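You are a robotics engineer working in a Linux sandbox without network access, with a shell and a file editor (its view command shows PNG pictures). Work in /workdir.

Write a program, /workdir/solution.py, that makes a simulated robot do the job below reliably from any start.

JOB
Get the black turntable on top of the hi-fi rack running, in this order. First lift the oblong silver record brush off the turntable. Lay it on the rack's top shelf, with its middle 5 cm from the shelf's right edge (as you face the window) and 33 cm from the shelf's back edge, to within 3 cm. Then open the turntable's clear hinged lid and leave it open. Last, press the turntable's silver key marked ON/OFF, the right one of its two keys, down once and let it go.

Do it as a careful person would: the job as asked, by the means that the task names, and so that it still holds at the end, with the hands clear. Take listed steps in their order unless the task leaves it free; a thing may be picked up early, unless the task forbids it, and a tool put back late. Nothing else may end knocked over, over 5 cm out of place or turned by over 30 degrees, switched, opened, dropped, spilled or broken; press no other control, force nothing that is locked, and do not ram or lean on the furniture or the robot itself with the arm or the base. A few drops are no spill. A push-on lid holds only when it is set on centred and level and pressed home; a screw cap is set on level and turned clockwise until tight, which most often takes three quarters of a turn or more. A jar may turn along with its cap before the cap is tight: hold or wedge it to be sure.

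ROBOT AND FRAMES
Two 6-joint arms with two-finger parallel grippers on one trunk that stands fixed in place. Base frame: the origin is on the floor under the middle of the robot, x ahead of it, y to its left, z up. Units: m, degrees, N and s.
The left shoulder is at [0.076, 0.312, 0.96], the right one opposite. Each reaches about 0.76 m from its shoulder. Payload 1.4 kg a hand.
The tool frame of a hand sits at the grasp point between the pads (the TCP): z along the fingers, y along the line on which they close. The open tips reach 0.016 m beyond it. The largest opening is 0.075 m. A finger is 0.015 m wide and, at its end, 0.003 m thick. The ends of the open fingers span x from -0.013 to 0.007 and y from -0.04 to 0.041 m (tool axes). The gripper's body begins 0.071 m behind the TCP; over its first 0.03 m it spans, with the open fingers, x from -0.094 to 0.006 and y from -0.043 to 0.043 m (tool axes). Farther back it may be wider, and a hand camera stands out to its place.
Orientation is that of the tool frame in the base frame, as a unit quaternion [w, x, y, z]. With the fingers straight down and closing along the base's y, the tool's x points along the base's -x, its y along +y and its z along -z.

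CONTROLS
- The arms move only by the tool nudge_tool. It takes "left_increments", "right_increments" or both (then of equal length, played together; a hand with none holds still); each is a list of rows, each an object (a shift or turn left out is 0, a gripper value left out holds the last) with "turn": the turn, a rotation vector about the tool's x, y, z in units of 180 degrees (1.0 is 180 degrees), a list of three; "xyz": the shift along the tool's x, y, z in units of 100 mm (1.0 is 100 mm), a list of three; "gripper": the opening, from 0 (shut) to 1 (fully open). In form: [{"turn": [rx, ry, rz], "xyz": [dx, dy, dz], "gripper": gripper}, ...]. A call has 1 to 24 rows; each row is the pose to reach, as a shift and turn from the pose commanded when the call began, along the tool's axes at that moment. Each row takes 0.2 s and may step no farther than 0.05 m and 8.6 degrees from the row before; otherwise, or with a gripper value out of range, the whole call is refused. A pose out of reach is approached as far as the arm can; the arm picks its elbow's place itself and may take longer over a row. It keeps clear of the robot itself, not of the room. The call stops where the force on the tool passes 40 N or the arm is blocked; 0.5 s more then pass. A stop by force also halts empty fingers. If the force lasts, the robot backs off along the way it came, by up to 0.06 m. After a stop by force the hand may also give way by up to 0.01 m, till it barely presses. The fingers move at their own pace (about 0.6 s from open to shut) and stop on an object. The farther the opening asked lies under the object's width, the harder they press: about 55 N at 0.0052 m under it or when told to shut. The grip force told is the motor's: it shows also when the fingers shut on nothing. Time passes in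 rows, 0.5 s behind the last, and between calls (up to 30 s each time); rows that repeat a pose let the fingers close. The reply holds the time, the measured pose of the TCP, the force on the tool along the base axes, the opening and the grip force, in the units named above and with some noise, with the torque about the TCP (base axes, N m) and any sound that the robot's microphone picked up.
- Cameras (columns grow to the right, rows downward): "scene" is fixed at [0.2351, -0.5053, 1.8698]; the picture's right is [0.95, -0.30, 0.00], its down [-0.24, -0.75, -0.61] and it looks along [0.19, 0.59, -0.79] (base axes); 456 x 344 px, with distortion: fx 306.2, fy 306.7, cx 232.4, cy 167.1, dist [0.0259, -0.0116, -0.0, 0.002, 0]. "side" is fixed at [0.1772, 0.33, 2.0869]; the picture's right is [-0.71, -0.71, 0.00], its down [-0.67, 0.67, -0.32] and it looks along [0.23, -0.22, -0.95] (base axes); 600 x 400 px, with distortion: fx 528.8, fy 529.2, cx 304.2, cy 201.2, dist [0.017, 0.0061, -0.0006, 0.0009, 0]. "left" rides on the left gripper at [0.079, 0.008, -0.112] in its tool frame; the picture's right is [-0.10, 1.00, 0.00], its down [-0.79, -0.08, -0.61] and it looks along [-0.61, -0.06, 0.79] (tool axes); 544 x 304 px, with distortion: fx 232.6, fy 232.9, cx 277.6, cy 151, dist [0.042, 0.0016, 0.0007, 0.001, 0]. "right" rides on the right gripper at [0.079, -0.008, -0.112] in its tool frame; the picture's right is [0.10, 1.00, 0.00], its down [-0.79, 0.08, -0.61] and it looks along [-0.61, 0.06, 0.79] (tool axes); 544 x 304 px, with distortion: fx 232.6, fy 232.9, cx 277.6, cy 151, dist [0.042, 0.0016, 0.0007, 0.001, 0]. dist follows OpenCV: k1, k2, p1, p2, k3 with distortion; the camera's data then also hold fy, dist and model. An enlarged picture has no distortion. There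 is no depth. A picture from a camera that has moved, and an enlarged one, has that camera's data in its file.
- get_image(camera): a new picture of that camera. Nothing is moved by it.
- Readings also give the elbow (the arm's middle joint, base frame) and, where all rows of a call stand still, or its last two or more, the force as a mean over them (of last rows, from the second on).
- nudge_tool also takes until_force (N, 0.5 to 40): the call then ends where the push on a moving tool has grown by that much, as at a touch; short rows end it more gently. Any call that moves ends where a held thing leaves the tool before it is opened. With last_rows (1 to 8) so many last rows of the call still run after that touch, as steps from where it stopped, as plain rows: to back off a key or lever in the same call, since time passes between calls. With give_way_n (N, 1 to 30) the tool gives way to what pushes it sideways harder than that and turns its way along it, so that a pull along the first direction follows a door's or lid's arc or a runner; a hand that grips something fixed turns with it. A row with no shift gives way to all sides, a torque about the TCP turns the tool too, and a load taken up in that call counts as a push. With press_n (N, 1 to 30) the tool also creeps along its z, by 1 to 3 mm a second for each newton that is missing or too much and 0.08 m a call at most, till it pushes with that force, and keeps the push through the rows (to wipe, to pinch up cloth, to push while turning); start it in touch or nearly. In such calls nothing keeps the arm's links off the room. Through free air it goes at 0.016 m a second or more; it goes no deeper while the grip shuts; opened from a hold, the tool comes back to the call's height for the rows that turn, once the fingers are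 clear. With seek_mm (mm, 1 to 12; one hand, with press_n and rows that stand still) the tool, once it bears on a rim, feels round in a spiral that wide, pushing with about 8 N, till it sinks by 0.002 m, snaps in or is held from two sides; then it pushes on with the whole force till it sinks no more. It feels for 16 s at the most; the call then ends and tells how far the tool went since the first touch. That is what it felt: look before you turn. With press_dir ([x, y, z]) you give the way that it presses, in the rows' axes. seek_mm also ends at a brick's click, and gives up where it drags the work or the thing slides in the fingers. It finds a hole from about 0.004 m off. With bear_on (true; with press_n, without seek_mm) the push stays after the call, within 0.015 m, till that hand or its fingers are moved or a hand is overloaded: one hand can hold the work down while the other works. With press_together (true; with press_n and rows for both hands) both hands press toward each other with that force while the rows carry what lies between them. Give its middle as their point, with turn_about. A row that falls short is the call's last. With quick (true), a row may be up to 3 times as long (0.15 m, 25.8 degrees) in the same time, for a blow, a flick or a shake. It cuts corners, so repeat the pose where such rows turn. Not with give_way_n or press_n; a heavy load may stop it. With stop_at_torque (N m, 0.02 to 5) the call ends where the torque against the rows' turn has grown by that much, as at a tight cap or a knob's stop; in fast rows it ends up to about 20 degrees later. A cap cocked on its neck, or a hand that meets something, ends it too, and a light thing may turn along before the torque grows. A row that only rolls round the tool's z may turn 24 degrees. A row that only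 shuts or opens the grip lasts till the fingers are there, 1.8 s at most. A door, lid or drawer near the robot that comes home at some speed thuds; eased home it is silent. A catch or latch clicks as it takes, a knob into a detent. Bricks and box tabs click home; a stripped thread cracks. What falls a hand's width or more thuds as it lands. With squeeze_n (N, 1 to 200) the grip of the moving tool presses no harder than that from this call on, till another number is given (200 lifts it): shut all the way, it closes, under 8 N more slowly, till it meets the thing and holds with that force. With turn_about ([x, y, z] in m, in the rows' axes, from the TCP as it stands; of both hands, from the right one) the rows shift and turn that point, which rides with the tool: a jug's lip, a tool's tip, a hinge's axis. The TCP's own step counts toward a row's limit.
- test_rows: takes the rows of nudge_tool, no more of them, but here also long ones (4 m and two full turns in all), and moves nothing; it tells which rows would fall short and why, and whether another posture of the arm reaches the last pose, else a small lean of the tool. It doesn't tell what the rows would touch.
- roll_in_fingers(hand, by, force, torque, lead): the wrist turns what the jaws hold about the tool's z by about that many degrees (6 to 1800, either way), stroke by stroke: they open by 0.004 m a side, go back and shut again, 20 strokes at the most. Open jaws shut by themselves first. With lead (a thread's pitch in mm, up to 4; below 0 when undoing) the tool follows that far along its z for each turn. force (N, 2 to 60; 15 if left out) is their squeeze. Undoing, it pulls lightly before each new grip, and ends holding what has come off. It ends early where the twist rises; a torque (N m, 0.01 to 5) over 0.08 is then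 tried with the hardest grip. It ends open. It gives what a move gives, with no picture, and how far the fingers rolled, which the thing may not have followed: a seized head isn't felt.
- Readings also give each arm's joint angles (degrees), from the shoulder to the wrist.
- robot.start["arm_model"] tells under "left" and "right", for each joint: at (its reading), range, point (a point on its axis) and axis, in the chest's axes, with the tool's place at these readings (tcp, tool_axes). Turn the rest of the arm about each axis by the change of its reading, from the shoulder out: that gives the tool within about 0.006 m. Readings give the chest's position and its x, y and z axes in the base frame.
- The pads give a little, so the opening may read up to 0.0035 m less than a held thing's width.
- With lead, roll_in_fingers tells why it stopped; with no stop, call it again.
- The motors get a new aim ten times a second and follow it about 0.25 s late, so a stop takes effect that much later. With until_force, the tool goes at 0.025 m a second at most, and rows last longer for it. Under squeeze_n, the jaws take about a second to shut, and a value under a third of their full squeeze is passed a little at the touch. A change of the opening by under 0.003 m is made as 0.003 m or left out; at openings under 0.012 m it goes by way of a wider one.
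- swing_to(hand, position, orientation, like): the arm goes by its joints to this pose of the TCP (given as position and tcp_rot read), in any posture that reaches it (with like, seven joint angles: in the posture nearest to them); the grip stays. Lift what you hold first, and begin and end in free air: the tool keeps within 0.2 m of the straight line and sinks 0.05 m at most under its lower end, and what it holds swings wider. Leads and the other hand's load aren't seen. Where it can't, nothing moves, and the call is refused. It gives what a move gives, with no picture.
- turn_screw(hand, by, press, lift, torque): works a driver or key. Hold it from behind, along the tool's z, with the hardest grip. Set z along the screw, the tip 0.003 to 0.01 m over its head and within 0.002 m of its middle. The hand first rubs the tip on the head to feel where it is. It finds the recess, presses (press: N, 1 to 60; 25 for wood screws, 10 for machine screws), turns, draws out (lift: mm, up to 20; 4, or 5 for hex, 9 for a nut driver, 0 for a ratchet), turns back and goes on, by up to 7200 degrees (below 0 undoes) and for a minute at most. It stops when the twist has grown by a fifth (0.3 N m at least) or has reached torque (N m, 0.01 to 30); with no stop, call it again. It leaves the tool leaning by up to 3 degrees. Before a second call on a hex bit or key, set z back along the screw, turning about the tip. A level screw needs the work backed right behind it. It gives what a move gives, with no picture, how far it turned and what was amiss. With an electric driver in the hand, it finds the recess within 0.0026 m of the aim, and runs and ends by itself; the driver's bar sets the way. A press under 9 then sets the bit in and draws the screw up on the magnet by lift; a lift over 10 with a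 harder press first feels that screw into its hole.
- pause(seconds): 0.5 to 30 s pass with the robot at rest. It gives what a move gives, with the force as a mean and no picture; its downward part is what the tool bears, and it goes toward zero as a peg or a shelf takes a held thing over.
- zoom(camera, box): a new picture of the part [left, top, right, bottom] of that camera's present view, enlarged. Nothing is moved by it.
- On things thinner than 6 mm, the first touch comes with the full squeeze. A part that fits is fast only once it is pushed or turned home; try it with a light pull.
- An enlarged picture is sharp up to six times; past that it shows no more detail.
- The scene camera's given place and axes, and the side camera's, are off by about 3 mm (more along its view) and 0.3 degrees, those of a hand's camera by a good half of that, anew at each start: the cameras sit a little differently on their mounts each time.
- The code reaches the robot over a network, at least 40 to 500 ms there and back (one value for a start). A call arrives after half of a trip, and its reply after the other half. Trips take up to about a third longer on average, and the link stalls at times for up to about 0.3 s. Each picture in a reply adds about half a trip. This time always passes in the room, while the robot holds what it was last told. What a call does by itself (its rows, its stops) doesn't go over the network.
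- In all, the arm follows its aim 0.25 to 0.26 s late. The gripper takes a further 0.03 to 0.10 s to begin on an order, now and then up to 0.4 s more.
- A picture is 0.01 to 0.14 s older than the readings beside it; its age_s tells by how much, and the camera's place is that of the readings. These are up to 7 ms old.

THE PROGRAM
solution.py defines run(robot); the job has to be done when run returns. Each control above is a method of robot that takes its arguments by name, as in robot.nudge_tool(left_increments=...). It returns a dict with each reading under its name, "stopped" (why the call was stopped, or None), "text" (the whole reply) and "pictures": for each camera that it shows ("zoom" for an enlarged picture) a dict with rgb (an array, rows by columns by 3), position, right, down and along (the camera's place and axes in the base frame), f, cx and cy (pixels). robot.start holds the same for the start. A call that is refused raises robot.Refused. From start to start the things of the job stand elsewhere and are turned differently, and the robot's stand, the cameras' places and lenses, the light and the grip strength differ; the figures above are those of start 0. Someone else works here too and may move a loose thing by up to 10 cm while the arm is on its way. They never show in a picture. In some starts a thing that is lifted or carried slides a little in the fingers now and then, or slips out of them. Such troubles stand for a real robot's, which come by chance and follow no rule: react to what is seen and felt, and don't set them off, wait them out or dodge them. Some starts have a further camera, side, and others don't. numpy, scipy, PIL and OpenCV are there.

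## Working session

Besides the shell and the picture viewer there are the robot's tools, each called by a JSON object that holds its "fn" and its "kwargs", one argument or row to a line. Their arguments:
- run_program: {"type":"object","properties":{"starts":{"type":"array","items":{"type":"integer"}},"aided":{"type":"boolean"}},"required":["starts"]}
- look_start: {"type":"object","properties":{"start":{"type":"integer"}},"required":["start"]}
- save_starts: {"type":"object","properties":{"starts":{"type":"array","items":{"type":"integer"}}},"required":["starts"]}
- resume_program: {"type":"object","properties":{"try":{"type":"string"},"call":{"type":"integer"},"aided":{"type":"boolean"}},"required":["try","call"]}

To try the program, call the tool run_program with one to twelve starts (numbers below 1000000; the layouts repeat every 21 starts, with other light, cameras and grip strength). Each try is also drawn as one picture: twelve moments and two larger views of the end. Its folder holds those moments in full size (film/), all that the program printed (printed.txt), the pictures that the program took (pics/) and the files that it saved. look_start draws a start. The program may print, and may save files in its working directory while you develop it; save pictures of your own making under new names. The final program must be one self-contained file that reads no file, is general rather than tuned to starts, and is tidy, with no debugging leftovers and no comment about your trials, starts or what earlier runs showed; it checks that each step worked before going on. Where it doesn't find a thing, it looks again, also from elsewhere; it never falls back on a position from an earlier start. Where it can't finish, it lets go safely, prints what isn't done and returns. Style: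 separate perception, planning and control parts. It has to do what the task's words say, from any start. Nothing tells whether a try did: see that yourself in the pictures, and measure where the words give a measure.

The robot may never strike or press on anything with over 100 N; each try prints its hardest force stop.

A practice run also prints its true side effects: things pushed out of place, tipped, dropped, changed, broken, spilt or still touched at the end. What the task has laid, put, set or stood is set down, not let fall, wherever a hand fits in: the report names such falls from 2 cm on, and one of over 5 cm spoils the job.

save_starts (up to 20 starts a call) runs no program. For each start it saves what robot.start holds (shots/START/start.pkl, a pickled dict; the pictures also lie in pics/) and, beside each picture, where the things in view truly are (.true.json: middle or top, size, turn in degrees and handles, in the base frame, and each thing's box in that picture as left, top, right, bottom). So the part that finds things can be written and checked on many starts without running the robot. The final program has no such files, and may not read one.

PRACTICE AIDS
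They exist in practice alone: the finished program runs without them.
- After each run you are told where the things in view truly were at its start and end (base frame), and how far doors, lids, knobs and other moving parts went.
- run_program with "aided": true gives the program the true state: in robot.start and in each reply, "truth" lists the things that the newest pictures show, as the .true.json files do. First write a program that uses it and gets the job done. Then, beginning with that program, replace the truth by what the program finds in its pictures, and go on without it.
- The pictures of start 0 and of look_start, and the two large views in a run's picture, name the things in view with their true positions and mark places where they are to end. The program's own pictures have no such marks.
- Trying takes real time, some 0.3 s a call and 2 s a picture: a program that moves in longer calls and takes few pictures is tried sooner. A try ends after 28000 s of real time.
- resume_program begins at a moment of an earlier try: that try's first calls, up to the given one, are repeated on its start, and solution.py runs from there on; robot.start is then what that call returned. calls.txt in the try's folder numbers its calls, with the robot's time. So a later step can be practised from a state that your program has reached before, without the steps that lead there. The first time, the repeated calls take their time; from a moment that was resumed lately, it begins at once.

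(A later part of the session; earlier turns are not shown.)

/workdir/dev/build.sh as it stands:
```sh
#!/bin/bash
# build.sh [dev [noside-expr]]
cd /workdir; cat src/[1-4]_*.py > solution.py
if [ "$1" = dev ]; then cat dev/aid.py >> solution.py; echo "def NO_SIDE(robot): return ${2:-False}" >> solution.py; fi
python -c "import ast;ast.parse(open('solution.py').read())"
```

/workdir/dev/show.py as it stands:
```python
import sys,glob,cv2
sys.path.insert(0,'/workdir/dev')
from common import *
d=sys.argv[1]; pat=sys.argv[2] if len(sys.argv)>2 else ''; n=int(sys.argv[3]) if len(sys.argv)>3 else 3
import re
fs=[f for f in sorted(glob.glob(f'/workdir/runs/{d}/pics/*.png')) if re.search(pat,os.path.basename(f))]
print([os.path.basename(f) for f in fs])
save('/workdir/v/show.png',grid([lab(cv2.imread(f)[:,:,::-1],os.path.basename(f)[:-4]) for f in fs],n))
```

{"fn": "run_program", "kwargs": {
  "starts": [2058,2059,2060,2061,2062,2063,2064,2065,2067,2072,2074,2077],
  "aided": false
}}

```text
start 2058: the program ran to its end; ended at 202 s after 138 calls; force stops 0; side effects: none; picture: runs/034_start2058/film.png
truly, at the start (base frame, m): carbon record brush middle [0.485, 0.108, 1.062], turned 0.0 degrees; turntable lid middle [0.571, 0.254, 1.028], turned to -0.0 degrees (shut 0.0, open 75.0); black turntable start key middle [0.415, 0.089, 0.98], slid to -0.0 (shut 0.0, open 0.002); brass weight middle [0.415, 0.436, 0.986], turned -90.0 degrees; fir cone middle [0.451, -0.478, 0.967], turned -96.0 degrees; stylus box lid middle [0.459, 0.537, 0.916], turned to -0.0 degrees (shut 0.0, open 105.0); stylus box middle [0.46, 0.537, 0.899], turned -90.0 degrees; fir cone middle [0.399, -0.605, 0.965], turned 76.0 degrees; right speaker grille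 middle [0.373, -0.549, 0.639], turned -102.0 degrees; black turntable speed key middle [0.415, 0.129, 0.98], slid to -0.0 (shut 0.0, open 0.002); red ornament middle [0.4, 0.001, 0.649], turned -90.0 degrees; right loudspeaker middle [0.491, -0.574, 0.638], turned -102.0 degrees; record middle [0.59, 0.304, 0.995], turned -90.0 degrees; black turntable platter middle [0.59, 0.304, 0.981], turned to -0.0 degrees (shut 0.0, open 360.0); disc player power key middle [0.398, 0.435, 0.675], slid to -0.0 (shut 0.0, open 0.002); disc player next key middle [0.398, 0.066, 0.701], slid to -0.0 (shut 0.0, open 0.002)
truly, at the end (base frame, m): carbon record brush middle [0.476, -0.046, 0.904], turned 10.0 degrees; turntable lid middle [0.761, 0.254, 1.188], turned to 74.0 degrees (shut 0.0, open 75.0); black turntable start key middle [0.415, 0.089, 0.98], slid to -0.0 (shut 0.0, open 0.002); fir cone middle [0.451, -0.478, 0.967], turned -96.0 degrees; brass weight middle [0.415, 0.436, 0.986], turned -90.0 degrees; fir cone middle [0.399, -0.605, 0.965], turned 76.0 degrees; stylus box lid middle [0.459, 0.537, 0.916], turned to -0.0 degrees (shut 0.0, open 105.0); black turntable speed key middle [0.415, 0.129, 0.98], slid to -0.0 (shut 0.0, open 0.002)
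truly, parts that move: turntable lid turns from 0 (shut) to 75 (open) degrees: -0 at the start, -0 to 74 on the way, 74 at the end; black turntable start key slides from 0 (shut) to 2 (open) mm: -0 at the start, -0 to 2 on the way, -0 at the end; stylus box lid turns from 0 (shut) to 105 (open) degrees: -0 at the start, -0 to -0 on the way, -0 at the end; black turntable speed key slides from 0 (shut) to 2 (open) mm: -0 at the start, -0 to -0 on the way, -0 at the end; black turntable platter turns from 0 (shut) to 360 (open) degrees: -0 at the start, -0 to 795.8 on the way, 795.8 at the end; disc player power key slides from 0 (shut) to 2 (open) mm: -0 at the start, -0 to -0 on the way, -0 at the end; disc player next key slides from 0 (shut) to 2 (open) mm: -0 at the start, -0 to -0 on the way, -0 at the end; disc player back key slides from 0 (shut) to 2 (open) mm: -0 at the start, -0 to -0 on the way, -0 at the end
Done: the brush lies on the shelf, the lid is open and the turntable runs.

start 2059: the program ran to its end; ended at 207 s after 129 calls; force stops 0; side effects: none; picture: runs/034_start2059/film.png
truly, at the start (base frame, m): carbon record brush middle [0.547, 0.091, 1.062], turned 0.0 degrees; turntable lid middle [0.571, 0.254, 1.028], turned to -0.0 degrees (shut 0.0, open 75.0); black turntable start key middle [0.415, 0.089, 0.98], slid to -0.0 (shut 0.0, open 0.002); brass weight middle [0.415, 0.436, 0.986], turned -90.0 degrees; fir cone middle [0.451, -0.478, 0.967], turned -96.0 degrees; stylus box lid middle [0.459, 0.537, 0.916], turned to -0.0 degrees (shut 0.0, open 105.0); stylus box middle [0.46, 0.537, 0.899], turned -90.0 degrees; fir cone middle [0.399, -0.605, 0.965], turned 76.0 degrees; right speaker grille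 middle [0.373, -0.549, 0.639], turned -102.0 degrees; black turntable speed key middle [0.415, 0.129, 0.98], slid to -0.0 (shut 0.0, open 0.002); right loudspeaker middle [0.491, -0.574, 0.638], turned -102.0 degrees; red ornament middle [0.4, 0.001, 0.649], turned -90.0 degrees; record middle [0.59, 0.304, 0.995], turned -90.0 degrees; black turntable platter middle [0.59, 0.304, 0.981], turned to -0.0 degrees (shut 0.0, open 360.0); disc player power key middle [0.398, 0.435, 0.675], slid to -0.0 (shut 0.0, open 0.002); disc tray middle [0.491, 0.375, 0.726], slid to 0.0 (shut 0.0, open 0.15)
truly, at the end (base frame, m): carbon record brush middle [0.467, -0.047, 0.904], turned 15.0 degrees; turntable lid middle [0.76, 0.254, 1.188], turned to 73.6 degrees (shut 0.0, open 75.0); black turntable start key middle [0.415, 0.089, 0.98], slid to -0.0 (shut 0.0, open 0.002); fir cone middle [0.451, -0.478, 0.967], turned -96.0 degrees; brass weight middle [0.415, 0.436, 0.986], turned -90.0 degrees; fir cone middle [0.399, -0.605, 0.965], turned 76.0 degrees; stylus box lid middle [0.459, 0.537, 0.916], turned to -0.0 degrees (shut 0.0, open 105.0); stylus box middle [0.46, 0.537, 0.899], turned -90.0 degrees; black turntable speed key middle [0.415, 0.129, 0.98], slid to -0.0 (shut 0.0, open 0.002)
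truly, parts that move: turntable lid turns from 0 (shut) to 75 (open) degrees: -0 at the start, -0 to 73.6 on the way, 73.6 at the end; black turntable start key slides from 0 (shut) to 2 (open) mm: -0 at the start, -0 to 2 on the way, -0 at the end; stylus box lid turns from 0 (shut) to 105 (open) degrees: -0 at the start, -0 to -0 on the way, -0 at the end; black turntable speed key slides from 0 (shut) to 2 (open) mm: -0 at the start, -0 to -0 on the way, -0 at the end; black turntable platter turns from 0 (shut) to 360 (open) degrees: -0 at the start, -0 to 875.8 on the way, 875.8 at the end; disc player power key slides from 0 (shut) to 2 (open) mm: -0 at the start, -0 to -0 on the way, -0 at the end; disc tray slides from 0 (shut) to 150 (open) mm: 0 at the start, 0 to 0 on the way, 0 at the end; disc player next key slides from 0 (shut) to 2 (open) mm: -0 at the start, -0 to -0 on the way, -0 at the end
Done: the brush lies on the shelf, the lid is open and the turntable runs.

start 2060: the program ran to its end; ended at 270 s after 152 calls; force stops 0; side effects: none; picture: runs/034_start2060/film.png
truly, at the start (base frame, m): carbon record brush middle [0.628, 0.131, 1.062], turned 0.0 degrees; turntable lid middle [0.621, 0.204, 1.028], turned to -0.0 degrees (shut 0.0, open 75.0); black turntable start key middle [0.465, 0.039, 0.98], slid to -0.0 (shut 0.0, open 0.002); brass weight middle [0.465, 0.386, 0.986], turned -90.0 degrees; fir cone middle [0.501, -0.528, 0.967], turned -96.0 degrees; stylus box lid middle [0.509, 0.487, 0.916], turned to -0.0 degrees (shut 0.0, open 105.0); stylus box middle [0.51, 0.487, 0.899], turned -90.0 degrees; red ornament middle [0.45, -0.049, 0.649], turned -90.0 degrees; disc player next key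 middle [0.448, 0.016, 0.701], slid to -0.0 (shut 0.0, open 0.002); right speaker grille middle [0.423, -0.599, 0.639], turned -102.0 degrees; black turntable speed key middle [0.465, 0.079, 0.98], slid to -0.0 (shut 0.0, open 0.002); disc player back key middle [0.448, 0.052, 0.701], slid to -0.0 (shut 0.0, open 0.002); disc player power key middle [0.448, 0.385, 0.675], slid to -0.0 (shut 0.0, open 0.002); disc player stop key middle [0.448, 0.092, 0.701], slid to -0.0 (shut 0.0, open 0.002); right loudspeaker middle [0.541, -0.624, 0.638], turned -102.0 degrees; black turntable cue lever middle [0.682, 0.024, 0.985], turned to -0.0 degrees (shut 0.0, open 50.0)
truly, at the end (base frame, m): carbon record brush middle [0.52, -0.089, 0.904], turned 23.0 degrees; turntable lid middle [0.802, 0.204, 1.187], turned to 71.5 degrees (shut 0.0, open 75.0); black turntable start key middle [0.465, 0.039, 0.98], slid to -0.0 (shut 0.0, open 0.002); fir cone middle [0.501, -0.528, 0.967], turned -96.0 degrees; fir cone middle [0.449, -0.655, 0.965], turned 76.0 degrees; brass weight middle [0.465, 0.386, 0.986], turned -90.0 degrees; stylus box lid middle [0.509, 0.487, 0.916], turned to -0.0 degrees (shut 0.0, open 105.0); stylus box middle [0.51, 0.487, 0.899], turned -90.0 degrees
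truly, parts that move: turntable lid turns from 0 (shut) to 75 (open) degrees: -0 at the start, -0 to 71.5 on the way, 71.5 at the end; black turntable start key slides from 0 (shut) to 2 (open) mm: -0 at the start, -0 to 2 on the way, -0 at the end; stylus box lid turns from 0 (shut) to 105 (open) degrees: -0 at the start, -0 to -0 on the way, -0 at the end; disc player next key slides from 0 (shut) to 2 (open) mm: -0 at the start, -0 to -0 on the way, -0 at the end; black turntable speed key slides from 0 (shut) to 2 (open) mm: -0 at the start, -0 to -0 on the way, -0 at the end; disc player back key slides from 0 (shut) to 2 (open) mm: -0 at the start, -0 to -0 on the way, -0 at the end; disc player power key slides from 0 (shut) to 2 (open) mm: -0 at the start, -0 to -0 on the way, -0 at the end; disc player stop key slides from 0 (shut) to 2 (open) mm: -0 at the start, -0 to -0 on the way, -0 at the end
Done: the brush lies on the shelf, the lid is open and the turntable runs.

start 2061: the program ran to its end; ended at 204 s after 126 calls; force stops 0; side effects: none; picture: runs/034_start2061/film.png
truly, at the start (base frame, m): carbon record brush middle [0.509, -0.01, 1.062], turned 0.0 degrees; turntable lid middle [0.621, 0.204, 1.028], turned to -0.0 degrees (shut 0.0, open 75.0); black turntable start key middle [0.465, 0.039, 0.98], slid to -0.0 (shut 0.0, open 0.002); brass weight middle [0.465, 0.386, 0.986], turned -90.0 degrees; fir cone middle [0.501, -0.528, 0.967], turned -96.0 degrees; stylus box lid middle [0.509, 0.487, 0.916], turned to -0.0 degrees (shut 0.0, open 105.0); stylus box middle [0.51, 0.487, 0.899], turned -90.0 degrees; red ornament middle [0.45, -0.049, 0.649], turned -90.0 degrees; disc player next key middle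 [0.448, 0.016, 0.701], slid to -0.0 (shut 0.0, open 0.002); right speaker grille middle [0.423, -0.599, 0.639], turned -102.0 degrees; black turntable speed key middle [0.465, 0.079, 0.98], slid to -0.0 (shut 0.0, open 0.002); disc player back key middle [0.448, 0.052, 0.701], slid to -0.0 (shut 0.0, open 0.002); disc player power key middle [0.448, 0.385, 0.675], slid to -0.0 (shut 0.0, open 0.002); disc player stop key middle [0.448, 0.092, 0.701], slid to -0.0 (shut 0.0, open 0.002); right loudspeaker middle [0.541, -0.624, 0.638], turned -102.0 degrees; black turntable cue lever middle [0.682, 0.024, 0.985], turned to -0.0 degrees (shut 0.0, open 50.0)
truly, at the end (base frame, m): carbon record brush middle [0.524, -0.092, 0.904], turned 23.0 degrees; turntable lid middle [0.807, 0.204, 1.188], turned to 72.9 degrees (shut 0.0, open 75.0); black turntable start key middle [0.465, 0.039, 0.98], slid to -0.0 (shut 0.0, open 0.002); fir cone middle [0.501, -0.528, 0.967], turned -96.0 degrees; brass weight middle [0.465, 0.386, 0.986], turned -90.0 degrees; stylus box lid middle [0.509, 0.487, 0.916], turned to -0.0 degrees (shut 0.0, open 105.0); stylus box middle [0.51, 0.487, 0.899], turned -90.0 degrees; fir cone middle [0.449, -0.655, 0.965], turned 76.0 degrees; black turntable speed key middle [0.465, 0.079, 0.98], slid to -0.0 (shut 0.0, open 0.002)
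truly, parts that move: turntable lid turns from 0 (shut) to 75 (open) degrees: -0 at the start, -0 to 72.9 on the way, 72.9 at the end; black turntable start key slides from 0 (shut) to 2 (open) mm: -0 at the start, -0 to 2 on the way, -0 at the end; stylus box lid turns from 0 (shut) to 105 (open) degrees: -0 at the start, -0 to -0 on the way, -0 at the end; disc player next key slides from 0 (shut) to 2 (open) mm: -0 at the start, -0 to -0 on the way, -0 at the end; black turntable speed key slides from 0 (shut) to 2 (open) mm: -0 at the start, -0 to -0 on the way, -0 at the end; disc player back key slides from 0 (shut) to 2 (open) mm: -0 at the start, -0 to -0 on the way, -0 at the end; disc player power key slides from 0 (shut) to 2 (open) mm: -0 at the start, -0 to -0 on the way, -0 at the end; disc player stop key slides from 0 (shut) to 2 (open) mm: -0 at the start, -0 to -0 on the way, -0 at the end
Done: the brush lies on the shelf, the lid is open and the turntable runs.

start 2062: the program ran to its end; ended at 205 s after 127 calls; force stops 0; side effects: none; picture: runs/034_start2062/film.png
truly, at the start (base frame, m): carbon record brush middle [0.481, 0.09, 1.062], turned 0.0 degrees; turntable lid middle [0.571, 0.254, 1.028], turned to -0.0 degrees (shut 0.0, open 75.0); black turntable start key middle [0.415, 0.089, 0.98], slid to -0.0 (shut 0.0, open 0.002); brass weight middle [0.415, 0.436, 0.986], turned -90.0 degrees; fir cone middle [0.451, -0.478, 0.967], turned -96.0 degrees; stylus box lid middle [0.459, 0.537, 0.916], turned to -0.0 degrees (shut 0.0, open 105.0); stylus box middle [0.46, 0.537, 0.899], turned -90.0 degrees; right speaker grille middle [0.373, -0.549, 0.639], turned -102.0 degrees; black turntable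 speed key middle [0.415, 0.129, 0.98], slid to -0.0 (shut 0.0, open 0.002); right loudspeaker middle [0.491, -0.574, 0.638], turned -102.0 degrees; red ornament middle [0.4, 0.001, 0.649], turned -90.0 degrees; record middle [0.59, 0.304, 0.995], turned -90.0 degrees; black turntable platter middle [0.59, 0.304, 0.981], turned to -0.0 degrees (shut 0.0, open 360.0); disc player power key middle [0.398, 0.435, 0.675], slid to -0.0 (shut 0.0, open 0.002); disc player next key middle [0.398, 0.066, 0.701], slid to -0.0 (shut 0.0, open 0.002); disc tray middle [0.491, 0.375, 0.726], slid to 0.0 (shut 0.0, open 0.15)
truly, at the end (base frame, m): carbon record brush middle [0.483, -0.039, 0.904], turned 25.0 degrees; turntable lid middle [0.765, 0.254, 1.188], turned to 75.0 degrees (shut 0.0, open 75.0); black turntable start key middle [0.415, 0.089, 0.98], slid to -0.0 (shut 0.0, open 0.002); fir cone middle [0.451, -0.478, 0.967], turned -96.0 degrees; brass weight middle [0.415, 0.436, 0.986], turned -90.0 degrees; fir cone middle [0.399, -0.605, 0.965], turned 76.0 degrees; stylus box lid middle [0.459, 0.537, 0.916], turned to -0.0 degrees (shut 0.0, open 105.0); stylus box middle [0.46, 0.537, 0.899], turned -90.0 degrees; black turntable speed key middle [0.415, 0.129, 0.98], slid to -0.0 (shut 0.0, open 0.002)
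truly, parts that move: turntable lid turns from 0 (shut) to 75 (open) degrees: -0 at the start, -0 to 75 on the way, 75 at the end; black turntable start key slides from 0 (shut) to 2 (open) mm: -0 at the start, -0 to 2 on the way, -0 at the end; stylus box lid turns from 0 (shut) to 105 (open) degrees: -0 at the start, -0 to -0 on the way, -0 at the end; black turntable speed key slides from 0 (shut) to 2 (open) mm: -0 at the start, -0 to -0 on the way, -0 at the end; black turntable platter turns from 0 (shut) to 360 (open) degrees: -0 at the start, -0 to 2097.9 on the way, 2097.9 at the end; disc player power key slides from 0 (shut) to 2 (open) mm: -0 at the start, -0 to -0 on the way, -0 at the end; disc player next key slides from 0 (shut) to 2 (open) mm: -0 at the start, -0 to -0 on the way, -0 at the end; disc tray slides from 0 (shut) to 150 (open) mm: 0 at the start, 0 to 0 on the way, 0 at the end
Done: the brush lies on the shelf, the lid is open and the turntable runs.

start 2063: the program ran to its end; ended at 70 s after 42 calls; force stops 0; side effects: carbon brush on the floor; carbon brush was dropped, not set down; picture: runs/034_start2063/film.png
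truly, at the start (base frame, m): carbon record brush middle [0.508, 0.135, 1.062], turned 0.0 degrees; turntable lid middle [0.571, 0.254, 1.028], turned to -0.0 degrees (shut 0.0, open 75.0); black turntable start key middle [0.415, 0.089, 0.98], slid to -0.0 (shut 0.0, open 0.002); brass weight middle [0.415, 0.436, 0.986], turned -90.0 degrees; fir cone middle [0.451, -0.478, 0.967], turned -96.0 degrees; stylus box lid middle [0.459, 0.537, 0.916], turned to -0.0 degrees (shut 0.0, open 105.0); stylus box middle [0.46, 0.537, 0.899], turned -90.0 degrees; fir cone middle [0.399, -0.605, 0.965], turned 76.0 degrees; right speaker grille middle [0.373, -0.549, 0.639], turned -102.0 degrees; right loudspeaker middle [0.491, -0.574, 0.638], turned -102.0 degrees; red ornament middle [0.4, 0.001, 0.649], turned -90.0 degrees; black turntable speed key middle [0.415, 0.129, 0.98], slid to -0.0 (shut 0.0, open 0.002); record middle [0.59, 0.304, 0.995], turned -90.0 degrees; black turntable platter middle [0.59, 0.304, 0.981], turned to -0.0 degrees (shut 0.0, open 360.0); disc player power key middle [0.398, 0.435, 0.675], slid to -0.0 (shut 0.0, open 0.002); disc player next key middle [0.398, 0.066, 0.701], slid to -0.0 (shut 0.0, open 0.002)
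truly, at the end (base frame, m): carbon record brush middle [1.071, -0.744, 0.018], turned -4.0 degrees; turntable lid middle [0.571, 0.254, 1.028], turned to -0.0 degrees (shut 0.0, open 75.0); black turntable start key middle [0.415, 0.089, 0.98], slid to -0.0 (shut 0.0, open 0.002); fir cone middle [0.399, -0.605, 0.965], turned 76.0 degrees; fir cone middle [0.451, -0.478, 0.967], turned -96.0 degrees
truly, parts that move: turntable lid turns from 0 (shut) to 75 (open) degrees: -0 at the start, -0 to -0 on the way, -0 at the end; black turntable start key slides from 0 (shut) to 2 (open) mm: -0 at the start, -0 to -0 on the way, -0 at the end; stylus box lid turns from 0 (shut) to 105 (open) degrees: -0 at the start, -0 to -0 on the way, -0 at the end; black turntable speed key slides from 0 (shut) to 2 (open) mm: -0 at the start, -0 to -0 on the way, -0 at the end; black turntable platter turns from 0 (shut) to 360 (open) degrees: -0 at the start, -0 to -0 on the way, -0 at the end; disc player power key slides from 0 (shut) to 2 (open) mm: -0 at the start, -0 to -0 on the way, -0 at the end; disc player next key slides from 0 (shut) to 2 (open) mm: -0 at the start, -0 to -0 on the way, -0 at the end; disc player back key slides from 0 (shut) to 2 (open) mm: -0 at the start, -0 to -0 on the way, -0 at the end
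the left arm stopped: stopped in row 13 (left hand): the held thing left the tool; the commanded pose is now the measured one
Stopped: the brush was not found. Not done: lay the brush on the shelf, open the lid, check the brush, press the ON/OFF key, check the brush at the end.

start 2064: the program ran to its end; ended at 231 s after 150 calls; force stops 0; side effects: none; picture: runs/034_start2064/film.png
truly, at the start (base frame, m): carbon record brush middle [0.563, 0.111, 1.062], turned 0.0 degrees; turntable lid middle [0.621, 0.204, 1.028], turned to -0.0 degrees (shut 0.0, open 75.0); black turntable start key middle [0.465, 0.039, 0.98], slid to -0.0 (shut 0.0, open 0.002); brass weight middle [0.465, 0.386, 0.986], turned -90.0 degrees; fir cone middle [0.501, -0.528, 0.967], turned -96.0 degrees; stylus box lid middle [0.509, 0.487, 0.916], turned to -0.0 degrees (shut 0.0, open 105.0); stylus box middle [0.51, 0.487, 0.899], turned -90.0 degrees; red ornament middle [0.45, -0.049, 0.649], turned -90.0 degrees; disc player next key middle [0.448, 0.016, 0.701], slid to -0.0 (shut 0.0, open 0.002); fir cone middle [0.449, -0.655, 0.965], turned 76.0 degrees; right speaker grille middle [0.423, -0.599, 0.639], turned -102.0 degrees; black turntable speed key middle [0.465, 0.079, 0.98], slid to -0.0 (shut 0.0, open 0.002); disc player back key middle [0.448, 0.052, 0.701], slid to -0.0 (shut 0.0, open 0.002); disc player power key middle [0.448, 0.385, 0.675], slid to -0.0 (shut 0.0, open 0.002); right loudspeaker middle [0.541, -0.624, 0.638], turned -102.0 degrees; disc player stop key middle [0.448, 0.092, 0.701], slid to -0.0 (shut 0.0, open 0.002)
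truly, at the end (base frame, m): carbon record brush middle [0.523, -0.098, 0.904], turned 25.0 degrees; turntable lid middle [0.799, 0.204, 1.187], turned to 70.6 degrees (shut 0.0, open 75.0); black turntable start key middle [0.465, 0.039, 0.98], slid to -0.0 (shut 0.0, open 0.002); fir cone middle [0.501, -0.528, 0.967], turned -96.0 degrees; brass weight middle [0.465, 0.386, 0.986], turned -90.0 degrees; fir cone middle [0.449, -0.655, 0.965], turned 76.0 degrees; stylus box lid middle [0.509, 0.487, 0.916], turned to -0.0 degrees (shut 0.0, open 105.0); stylus box middle [0.51, 0.487, 0.899], turned -90.0 degrees
truly, parts that move: turntable lid turns from 0 (shut) to 75 (open) degrees: -0 at the start, -0 to 70.6 on the way, 70.6 at the end; black turntable start key slides from 0 (shut) to 2 (open) mm: -0 at the start, -0 to 2 on the way, -0 at the end; stylus box lid turns from 0 (shut) to 105 (open) degrees: -0 at the start, -0 to -0 on the way, -0 at the end; disc player next key slides from 0 (shut) to 2 (open) mm: -0 at the start, -0 to -0 on the way, -0 at the end; black turntable speed key slides from 0 (shut) to 2 (open) mm: -0 at the start, -0 to -0 on the way, -0 at the end; disc player back key slides from 0 (shut) to 2 (open) mm: -0 at the start, -0 to -0 on the way, -0 at the end; disc player power key slides from 0 (shut) to 2 (open) mm: -0 at the start, -0 to -0 on the way, -0 at the end; disc player stop key slides from 0 (shut) to 2 (open) mm: -0 at the start, -0 to -0 on the way, -0 at the end
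Done: the brush lies on the shelf, the lid is open and the turntable runs.

start 2065: the program ran to its end; ended at 177 s after 126 calls; force stops 0; side effects: none; picture: runs/034_start2065/film.png
truly, at the start (base frame, m): carbon record brush middle [0.576, 0.058, 1.062], turned 0.0 degrees; turntable lid middle [0.621, 0.204, 1.028], turned to -0.0 degrees (shut 0.0, open 75.0); black turntable start key middle [0.465, 0.039, 0.98], slid to -0.0 (shut 0.0, open 0.002); brass weight middle [0.465, 0.386, 0.986], turned -90.0 degrees; fir cone middle [0.501, -0.528, 0.967], turned -96.0 degrees; stylus box lid middle [0.509, 0.487, 0.916], turned to -0.0 degrees (shut 0.0, open 105.0); stylus box middle [0.51, 0.487, 0.899], turned -90.0 degrees; red ornament middle [0.45, -0.049, 0.649], turned -90.0 degrees; disc player next key middle [0.448, 0.016, 0.701], slid to -0.0 (shut 0.0, open 0.002); fir cone middle [0.449, -0.655, 0.965], turned 76.0 degrees; right speaker grille middle [0.423, -0.599, 0.639], turned -102.0 degrees; black turntable speed key middle [0.465, 0.079, 0.98], slid to -0.0 (shut 0.0, open 0.002); disc player back key middle [0.448, 0.052, 0.701], slid to -0.0 (shut 0.0, open 0.002); disc player power key middle [0.448, 0.385, 0.675], slid to -0.0 (shut 0.0, open 0.002); right loudspeaker middle [0.541, -0.624, 0.638], turned -102.0 degrees; disc player stop key middle [0.448, 0.092, 0.701], slid to -0.0 (shut 0.0, open 0.002)
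truly, at the end (base frame, m): carbon record brush middle [0.529, -0.091, 0.904], turned 27.0 degrees; turntable lid middle [0.804, 0.204, 1.187], turned to 72.0 degrees (shut 0.0, open 75.0); black turntable start key middle [0.465, 0.039, 0.98], slid to -0.0 (shut 0.0, open 0.002); fir cone middle [0.501, -0.528, 0.967], turned -96.0 degrees; brass weight middle [0.465, 0.386, 0.986], turned -90.0 degrees; stylus box lid middle [0.509, 0.487, 0.916], turned to -0.0 degrees (shut 0.0, open 105.0); stylus box middle [0.51, 0.487, 0.899], turned -90.0 degrees; fir cone middle [0.449, -0.655, 0.965], turned 76.0 degrees; black turntable speed key middle [0.465, 0.079, 0.98], slid to -0.0 (shut 0.0, open 0.002)
truly, parts that move: turntable lid turns from 0 (shut) to 75 (open) degrees: -0 at the start, -0 to 72 on the way, 72 at the end; black turntable start key slides from 0 (shut) to 2 (open) mm: -0 at the start, -0 to 2 on the way, -0 at the end; stylus box lid turns from 0 (shut) to 105 (open) degrees: -0 at the start, -0 to -0 on the way, -0 at the end; disc player next key slides from 0 (shut) to 2 (open) mm: -0 at the start, -0 to -0 on the way, -0 at the end; black turntable speed key slides from 0 (shut) to 2 (open) mm: -0 at the start, -0 to -0 on the way, -0 at the end; disc player back key slides from 0 (shut) to 2 (open) mm: -0 at the start, -0 to -0 on the way, -0 at the end; disc player power key slides from 0 (shut) to 2 (open) mm: -0 at the start, -0 to -0 on the way, -0 at the end; disc player stop key slides from 0 (shut) to 2 (open) mm: -0 at the start, -0 to -0 on the way, -0 at the end
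Done: the brush lies on the shelf, the lid is open and the turntable runs.

start 2067: the program ran to its end; ended at 283 s after 150 calls; force stops 0; side effects: none; picture: runs/034_start2067/film.png
truly, at the start (base frame, m): carbon record brush middle [0.606, 0.144, 1.062], turned 0.0 degrees; turntable lid middle [0.621, 0.204, 1.028], turned to -0.0 degrees (shut 0.0, open 75.0); black turntable start key middle [0.465, 0.039, 0.98], slid to -0.0 (shut 0.0, open 0.002); brass weight middle [0.465, 0.386, 0.986], turned -90.0 degrees; fir cone middle [0.501, -0.528, 0.967], turned -96.0 degrees; stylus box lid middle [0.509, 0.487, 0.916], turned to -0.0 degrees (shut 0.0, open 105.0); stylus box middle [0.51, 0.487, 0.899], turned -90.0 degrees; red ornament middle [0.45, -0.049, 0.649], turned -90.0 degrees; disc player next key middle [0.448, 0.016, 0.701], slid to -0.0 (shut 0.0, open 0.002); fir cone middle [0.449, -0.655, 0.965], turned 76.0 degrees; right speaker grille middle [0.423, -0.599, 0.639], turned -102.0 degrees; black turntable speed key middle [0.465, 0.079, 0.98], slid to -0.0 (shut 0.0, open 0.002); disc player back key middle [0.448, 0.052, 0.701], slid to -0.0 (shut 0.0, open 0.002); disc player power key middle [0.448, 0.385, 0.675], slid to -0.0 (shut 0.0, open 0.002); right loudspeaker middle [0.541, -0.624, 0.638], turned -102.0 degrees; disc player stop key middle [0.448, 0.092, 0.701], slid to -0.0 (shut 0.0, open 0.002)
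truly, at the end (base frame, m): carbon record brush middle [0.53, -0.091, 0.904], turned 25.0 degrees; turntable lid middle [0.8, 0.204, 1.187], turned to 71.0 degrees (shut 0.0, open 75.0); black turntable start key middle [0.465, 0.039, 0.98], slid to -0.0 (shut 0.0, open 0.002); fir cone middle [0.501, -0.528, 0.967], turned -96.0 degrees; brass weight middle [0.465, 0.386, 0.986], turned -90.0 degrees; stylus box lid middle [0.509, 0.487, 0.916], turned to -0.0 degrees (shut 0.0, open 105.0); fir cone middle [0.449, -0.655, 0.965], turned 76.0 degrees; black turntable speed key middle [0.465, 0.079, 0.98], slid to -0.0 (shut 0.0, open 0.002)
truly, parts that move: turntable lid turns from 0 (shut) to 75 (open) degrees: -0 at the start, -0 to 71 on the way, 71 at the end; black turntable start key slides from 0 (shut) to 2 (open) mm: -0 at the start, -0 to 2 on the way, -0 at the end; stylus box lid turns from 0 (shut) to 105 (open) degrees: -0 at the start, -0 to -0 on the way, -0 at the end; disc player next key slides from 0 (shut) to 2 (open) mm: -0 at the start, -0 to -0 on the way, -0 at the end; black turntable speed key slides from 0 (shut) to 2 (open) mm: -0 at the start, -0 to -0 on the way, -0 at the end; disc player back key slides from 0 (shut) to 2 (open) mm: -0 at the start, -0 to -0 on the way, -0 at the end; disc player power key slides from 0 (shut) to 2 (open) mm: -0 at the start, -0 to -0 on the way, -0 at the end; disc player stop key slides from 0 (shut) to 2 (open) mm: -0 at the start, -0 to -0 on the way, -0 at the end
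Done: the brush lies on the shelf, the lid is open and the turntable runs.

start 2072: the program ran to its end; ended at 165 s after 128 calls; force stops 0; side effects: none; picture: runs/034_start2072/film.png
truly, at the start (base frame, m): carbon record brush middle [0.515, -0.002, 1.062], turned 0.0 degrees; turntable lid middle [0.621, 0.204, 1.028], turned to -0.0 degrees (shut 0.0, open 75.0); black turntable start key middle [0.465, 0.039, 0.98], slid to -0.0 (shut 0.0, open 0.002); brass weight middle [0.465, 0.386, 0.986], turned -90.0 degrees; fir cone middle [0.501, -0.528, 0.967], turned -96.0 degrees; stylus box lid middle [0.509, 0.487, 0.916], turned to -0.0 degrees (shut 0.0, open 105.0); stylus box middle [0.51, 0.487, 0.899], turned -90.0 degrees; red ornament middle [0.45, -0.049, 0.649], turned -90.0 degrees; disc player next key middle [0.448, 0.016, 0.701], slid to -0.0 (shut 0.0, open 0.002); fir cone middle [0.449, -0.655, 0.965], turned 76.0 degrees; right speaker grille middle [0.423, -0.599, 0.639], turned -102.0 degrees; black turntable speed key middle [0.465, 0.079, 0.98], slid to -0.0 (shut 0.0, open 0.002); disc player back key middle [0.448, 0.052, 0.701], slid to -0.0 (shut 0.0, open 0.002); disc player power key middle [0.448, 0.385, 0.675], slid to -0.0 (shut 0.0, open 0.002); disc player stop key middle [0.448, 0.092, 0.701], slid to -0.0 (shut 0.0, open 0.002); right loudspeaker middle [0.541, -0.624, 0.638], turned -102.0 degrees
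truly, at the end (base frame, m): carbon record brush middle [0.522, -0.096, 0.904], turned 23.0 degrees; turntable lid middle [0.805, 0.204, 1.187], turned to 72.4 degrees (shut 0.0, open 75.0); black turntable start key middle [0.465, 0.039, 0.98], slid to -0.0 (shut 0.0, open 0.002); fir cone middle [0.501, -0.528, 0.967], turned -96.0 degrees; brass weight middle [0.465, 0.386, 0.986], turned -90.0 degrees; stylus box lid middle [0.509, 0.487, 0.916], turned to -0.0 degrees (shut 0.0, open 105.0); stylus box middle [0.51, 0.487, 0.899], turned -90.0 degrees; fir cone middle [0.449, -0.655, 0.965], turned 76.0 degrees; black turntable speed key middle [0.465, 0.079, 0.98], slid to -0.0 (shut 0.0, open 0.002)
truly, parts that move: turntable lid turns from 0 (shut) to 75 (open) degrees: -0 at the start, -0 to 72.4 on the way, 72.4 at the end; black turntable start key slides from 0 (shut) to 2 (open) mm: -0 at the start, -0 to 2 on the way, -0 at the end; stylus box lid turns from 0 (shut) to 105 (open) degrees: -0 at the start, -0 to -0 on the way, -0 at the end; disc player next key slides from 0 (shut) to 2 (open) mm: -0 at the start, -0 to -0 on the way, -0 at the end; black turntable speed key slides from 0 (shut) to 2 (open) mm: -0 at the start, -0 to -0 on the way, -0 at the end; disc player back key slides from 0 (shut) to 2 (open) mm: -0 at the start, -0 to -0 on the way, -0 at the end; disc player power key slides from 0 (shut) to 2 (open) mm: -0 at the start, -0 to -0 on the way, -0 at the end; disc player stop key slides from 0 (shut) to 2 (open) mm: -0 at the start, -0 to -0 on the way, -0 at the end
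Done: the brush lies on the shelf, the lid is open and the turntable runs.

start 2074: the program ran to its end; ended at 202 s after 128 calls; force stops 0; side effects: none; picture: runs/034_start2074/film.png
truly, at the start (base frame, m): carbon record brush middle [0.541, -0.115, 1.062], turned -45.0 degrees; turntable lid middle [0.654, -0.154, 1.028], turned to -0.0 degrees (shut 0.0, open 75.0); black turntable start key middle [0.427, -0.16, 0.98], slid to -0.0 (shut 0.0, open 0.002); red ornament middle [0.354, -0.211, 0.649], turned -135.0 degrees; black turntable cue lever middle [0.57, -0.324, 0.985], turned to -0.0 degrees (shut 0.0, open 50.0); black turntable speed key middle [0.455, -0.132, 0.98], slid to -0.0 (shut 0.0, open 0.002); fir cone middle [0.051, -0.587, 0.967], turned -141.0 degrees; fir cone middle [0.502, -0.134, 0.789], turned -133.0 degrees; disc player stop key middle [0.453, -0.11, 0.701], slid to -0.0 (shut 0.0, open 0.002); black turntable arm tube middle [0.629, -0.341, 1.022], turned to -0.1 degrees (shut 0.0, open 14.0); brass weight middle [0.672, 0.086, 0.986], turned -135.0 degrees; black turntable tonearm middle [0.634, -0.346, 1.016], turned to -0.0 degrees (shut 0.0, open 51.0); fir cone middle [0.619, -0.004, 0.791], turned -131.0 degrees; disc player pause key middle [0.479, -0.083, 0.701], slid to -0.0 (shut 0.0, open 0.002); disc player open key middle [0.543, -0.02, 0.701], slid to -0.0 (shut 0.0, open 0.002); disc player play key middle [0.508, -0.055, 0.701], slid to -0.0 (shut 0.0, open 0.002)
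truly, at the end (base frame, m): carbon record brush middle [0.377, -0.296, 0.904], turned -19.0 degrees; turntable lid middle [0.79, -0.289, 1.188], turned to 74.6 degrees (shut 0.0, open 75.0); black turntable start key middle [0.427, -0.16, 0.98], slid to -0.0 (shut 0.0, open 0.002); fir cone middle [0.051, -0.587, 0.967], turned -141.0 degrees; fir cone middle [-0.075, -0.639, 0.965], turned 31.0 degrees; black turntable cue lever middle [0.57, -0.324, 0.985], turned to -0.0 degrees (shut 0.0, open 50.0); black turntable arm tube middle [0.629, -0.341, 1.022], turned to -0.1 degrees (shut 0.0, open 14.0); black turntable speed key middle [0.455, -0.132, 0.98], slid to -0.0 (shut 0.0, open 0.002); black turntable tonearm middle [0.634, -0.346, 1.016], turned to 0.0 degrees (shut 0.0, open 51.0); brass weight middle [0.672, 0.086, 0.986], turned -135.0 degrees
truly, parts that move: turntable lid turns from 0 (shut) to 75 (open) degrees: -0 at the start, -0 to 74.6 on the way, 74.6 at the end; black turntable start key slides from 0 (shut) to 2 (open) mm: -0 at the start, -0 to 2 on the way, -0 at the end; black turntable cue lever turns from 0 (shut) to 50 (open) degrees: -0 at the start, -0 to -0 on the way, -0 at the end; black turntable speed key slides from 0 (shut) to 2 (open) mm: -0 at the start, -0 to -0 on the way, -0 at the end; disc player stop key slides from 0 (shut) to 2 (open) mm: -0 at the start, -0 to -0 on the way, -0 at the end; black turntable arm tube turns from 0 (shut) to 14 (open) degrees: -0.1 at the start, -0.1 to -0.1 on the way, -0.1 at the end; black turntable tonearm turns from 0 (shut) to 51 (open) degrees: -0 at the start, -0 to -0 on the way, 0 at the end; disc player pause key slides from 0 (shut) to 2 (open) mm: -0 at the start, -0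 to -0 on the way, -0 at the end
Done: the brush lies on the shelf, the lid is open and the turntable runs.

start 2077: the program ran to its end; ended at 184 s after 128 calls; force stops 0; side effects: none; picture: runs/034_start2077/film.png
truly, at the start (base frame, m): carbon record brush middle [0.575, 0.05, 1.062], turned 0.0 degrees; turntable lid middle [0.621, 0.204, 1.028], turned to -0.0 degrees (shut 0.0, open 75.0); black turntable start key middle [0.465, 0.039, 0.98], slid to -0.0 (shut 0.0, open 0.002); brass weight middle [0.465, 0.386, 0.986], turned -90.0 degrees; stylus box lid middle [0.509, 0.487, 0.916], turned to -0.0 degrees (shut 0.0, open 105.0); stylus box middle [0.51, 0.487, 0.899], turned -90.0 degrees; red ornament middle [0.45, -0.049, 0.649], turned -90.0 degrees; disc player next key middle [0.448, 0.016, 0.701], slid to -0.0 (shut 0.0, open 0.002); right speaker grille middle [0.423, -0.599, 0.639], turned -102.0 degrees; black turntable speed key middle [0.465, 0.079, 0.98], slid to -0.0 (shut 0.0, open 0.002); disc player back key middle [0.448, 0.052, 0.701], slid to -0.0 (shut 0.0, open 0.002); disc player power key middle [0.448, 0.385, 0.675], slid to -0.0 (shut 0.0, open 0.002); right loudspeaker middle [0.541, -0.624, 0.638], turned -102.0 degrees; disc player stop key middle [0.448, 0.092, 0.701], slid to -0.0 (shut 0.0, open 0.002); black turntable cue lever middle [0.682, 0.024, 0.985], turned to -0.0 degrees (shut 0.0, open 50.0)
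truly, at the end (base frame, m): carbon record brush middle [0.535, -0.096, 0.904], turned 24.0 degrees; turntable lid middle [0.801, 0.204, 1.187], turned to 71.2 degrees (shut 0.0, open 75.0); black turntable start key middle [0.465, 0.039, 0.98], slid to -0.0 (shut 0.0, open 0.002); fir cone middle [0.501, -0.528, 0.967], turned -96.0 degrees; brass weight middle [0.465, 0.386, 0.986], turned -90.0 degrees; stylus box lid middle [0.509, 0.487, 0.916], turned to -0.0 degrees (shut 0.0, open 105.0); fir cone middle [0.449, -0.655, 0.965], turned 76.0 degrees; black turntable speed key middle [0.465, 0.079, 0.98], slid to -0.0 (shut 0.0, open 0.002)
truly, parts that move: turntable lid turns from 0 (shut) to 75 (open) degrees: -0 at the start, -0 to 71.2 on the way, 71.2 at the end; black turntable start key slides from 0 (shut) to 2 (open) mm: -0 at the start, -0 to 2 on the way, -0 at the end; stylus box lid turns from 0 (shut) to 105 (open) degrees: -0 at the start, -0 to -0 on the way, -0 at the end; disc player next key slides from 0 (shut) to 2 (open) mm: -0 at the start, -0 to -0 on the way, -0 at the end; black turntable speed key slides from 0 (shut) to 2 (open) mm: -0 at the start, -0 to -0 on the way, -0 at the end; disc player back key slides from 0 (shut) to 2 (open) mm: -0 at the start, -0 to -0 on the way, -0 at the end; disc player power key slides from 0 (shut) to 2 (open) mm: -0 at the start, -0 to -0 on the way, -0 at the end; disc player stop key slides from 0 (shut) to 2 (open) mm: -0 at the start, -0 to -0 on the way, -0 at the end
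Done: the brush lies on the shelf, the lid is open and the turntable runs.
```

```bash
cd /workdir; sed -n 1,30p runs/034_start2063/calls.txt | tr '\n' ';'; for d in runs/034*; do echo $d $(ls $d/pics | grep -E '_(left|right).png' | grep -v ^000 | sed 's/.png//;s/_left/L/;s/_right/R/' | tr '\n' ' '); done; python dev/show.py 034_start2063 '^0(1|2).*_left' 3
```

```text
1 0.1 s get_image;2 1.7 s get_image;3 7.5 s nudge_tool;4 11.1 s nudge_tool;5 11.1 s zoom;6 11.4 s zoom;7 11.6 s zoom;8 11.8 s zoom;9 12.0 s zoom;10 12.1 s zoom;11 14.3 s zoom;12 14.4 s zoom;13 20.4 s nudge_tool;14 22.0 s nudge_tool;15 22.1 s get_image;16 24.0 s nudge_tool;17 27.0 s nudge_tool;18 27.0 s get_image;19 28.2 s nudge_tool;20 28.3 s get_image;21 32.6 s nudge_tool;22 36.0 s nudge_tool;23 41.4 s nudge_tool;24 42.7 s nudge_tool;25 42.8 s zoom;26 42.9 s zoom;27 47.8 s nudge_tool;28 52.6 s nudge_tool;29 52.7 s zoom;30 52.8 s zoom;runs/034_start2058 018L 029L 033L 035L 052L 148L 150L
runs/034_start2059 018L 022L 024L 041L 138L 140L
runs/034_start2060 019L 023L 026L 042L 050R 054R 056R 076R 166L 168L
runs/034_start2061 020R 024R 026R 044R 137L 139L
runs/034_start2062 017R 021R 023R 040R 136L 138L
runs/034_start2063 018L 022L 024L
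runs/034_start2064 018L 022L 024L 039L 047R 051R 053R 070R 162L 164L
runs/034_start2065 017R 021R 023R 042R 134L 136L
runs/034_start2067 019L 023L 026L 042L 050R 054R 056R 075R 164L 167L
runs/034_start2072 019R 022R 025R 042R 136L 138L
runs/034_start2074 018R 022R 024R 042R 139R 142R
runs/034_start2077 017R 021R 023R 042R 136L 138L
['018_left.png', '022_left.png', '024_left.png']
```

View /workdir/v/show.png

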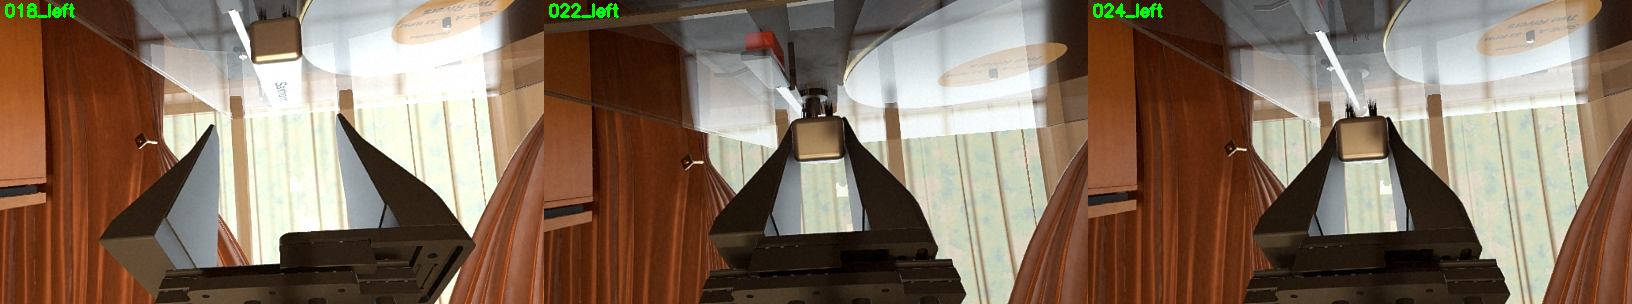

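View /workdir/runs/034_start2063/film.png

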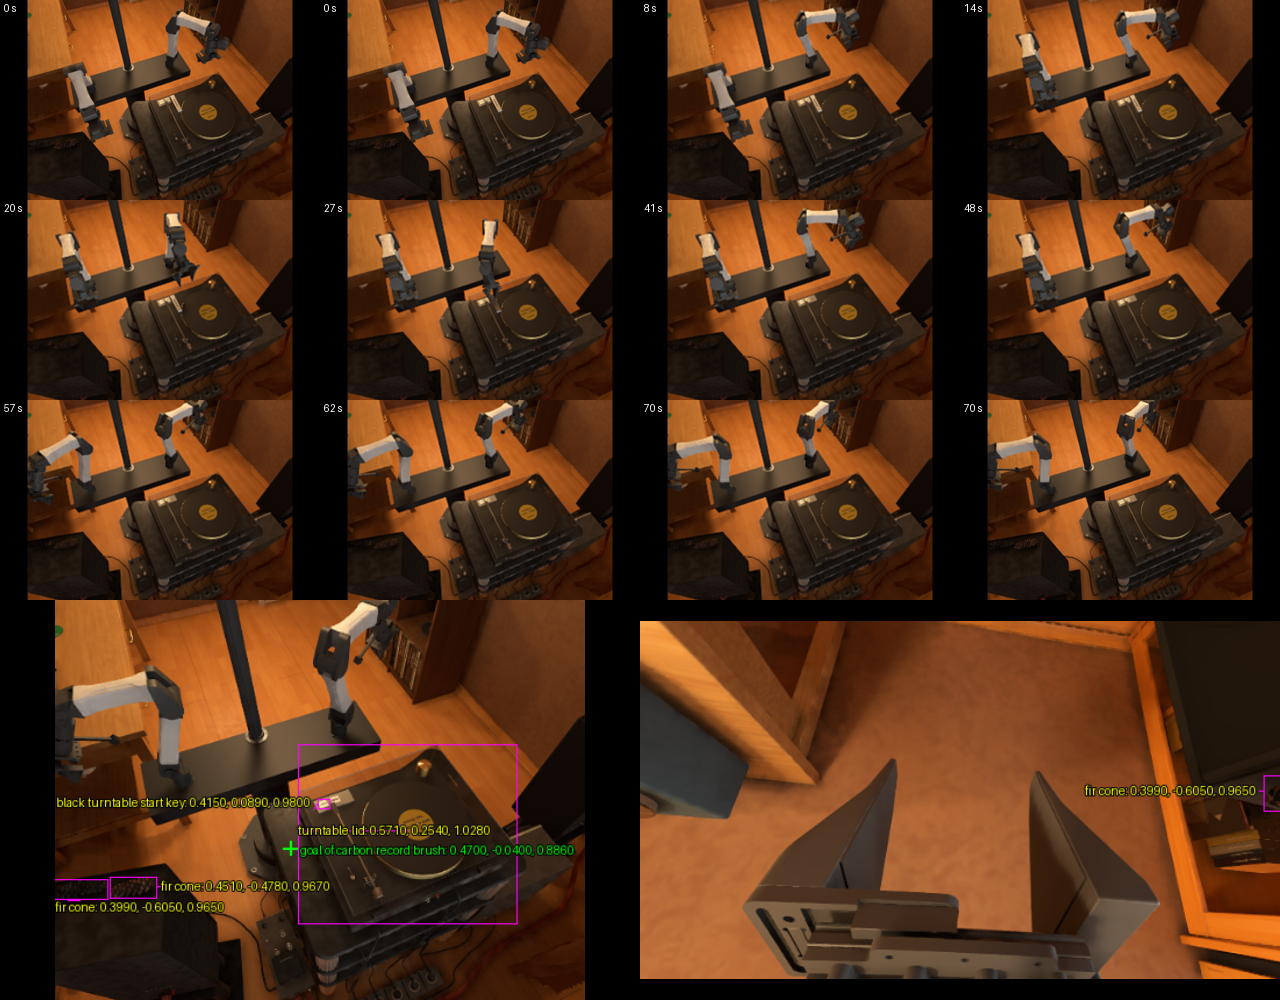

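```bash
cd /workdir; cat > solution.py <<'E'
def run(robot):
    s=robot.start
    print(s.get('text','')[:700])
    print([(t['centre'],t.get('tilt')) for t in s.get('truth',[]) if 'brush' in t['name']])
E
```

```text
(no output)
```

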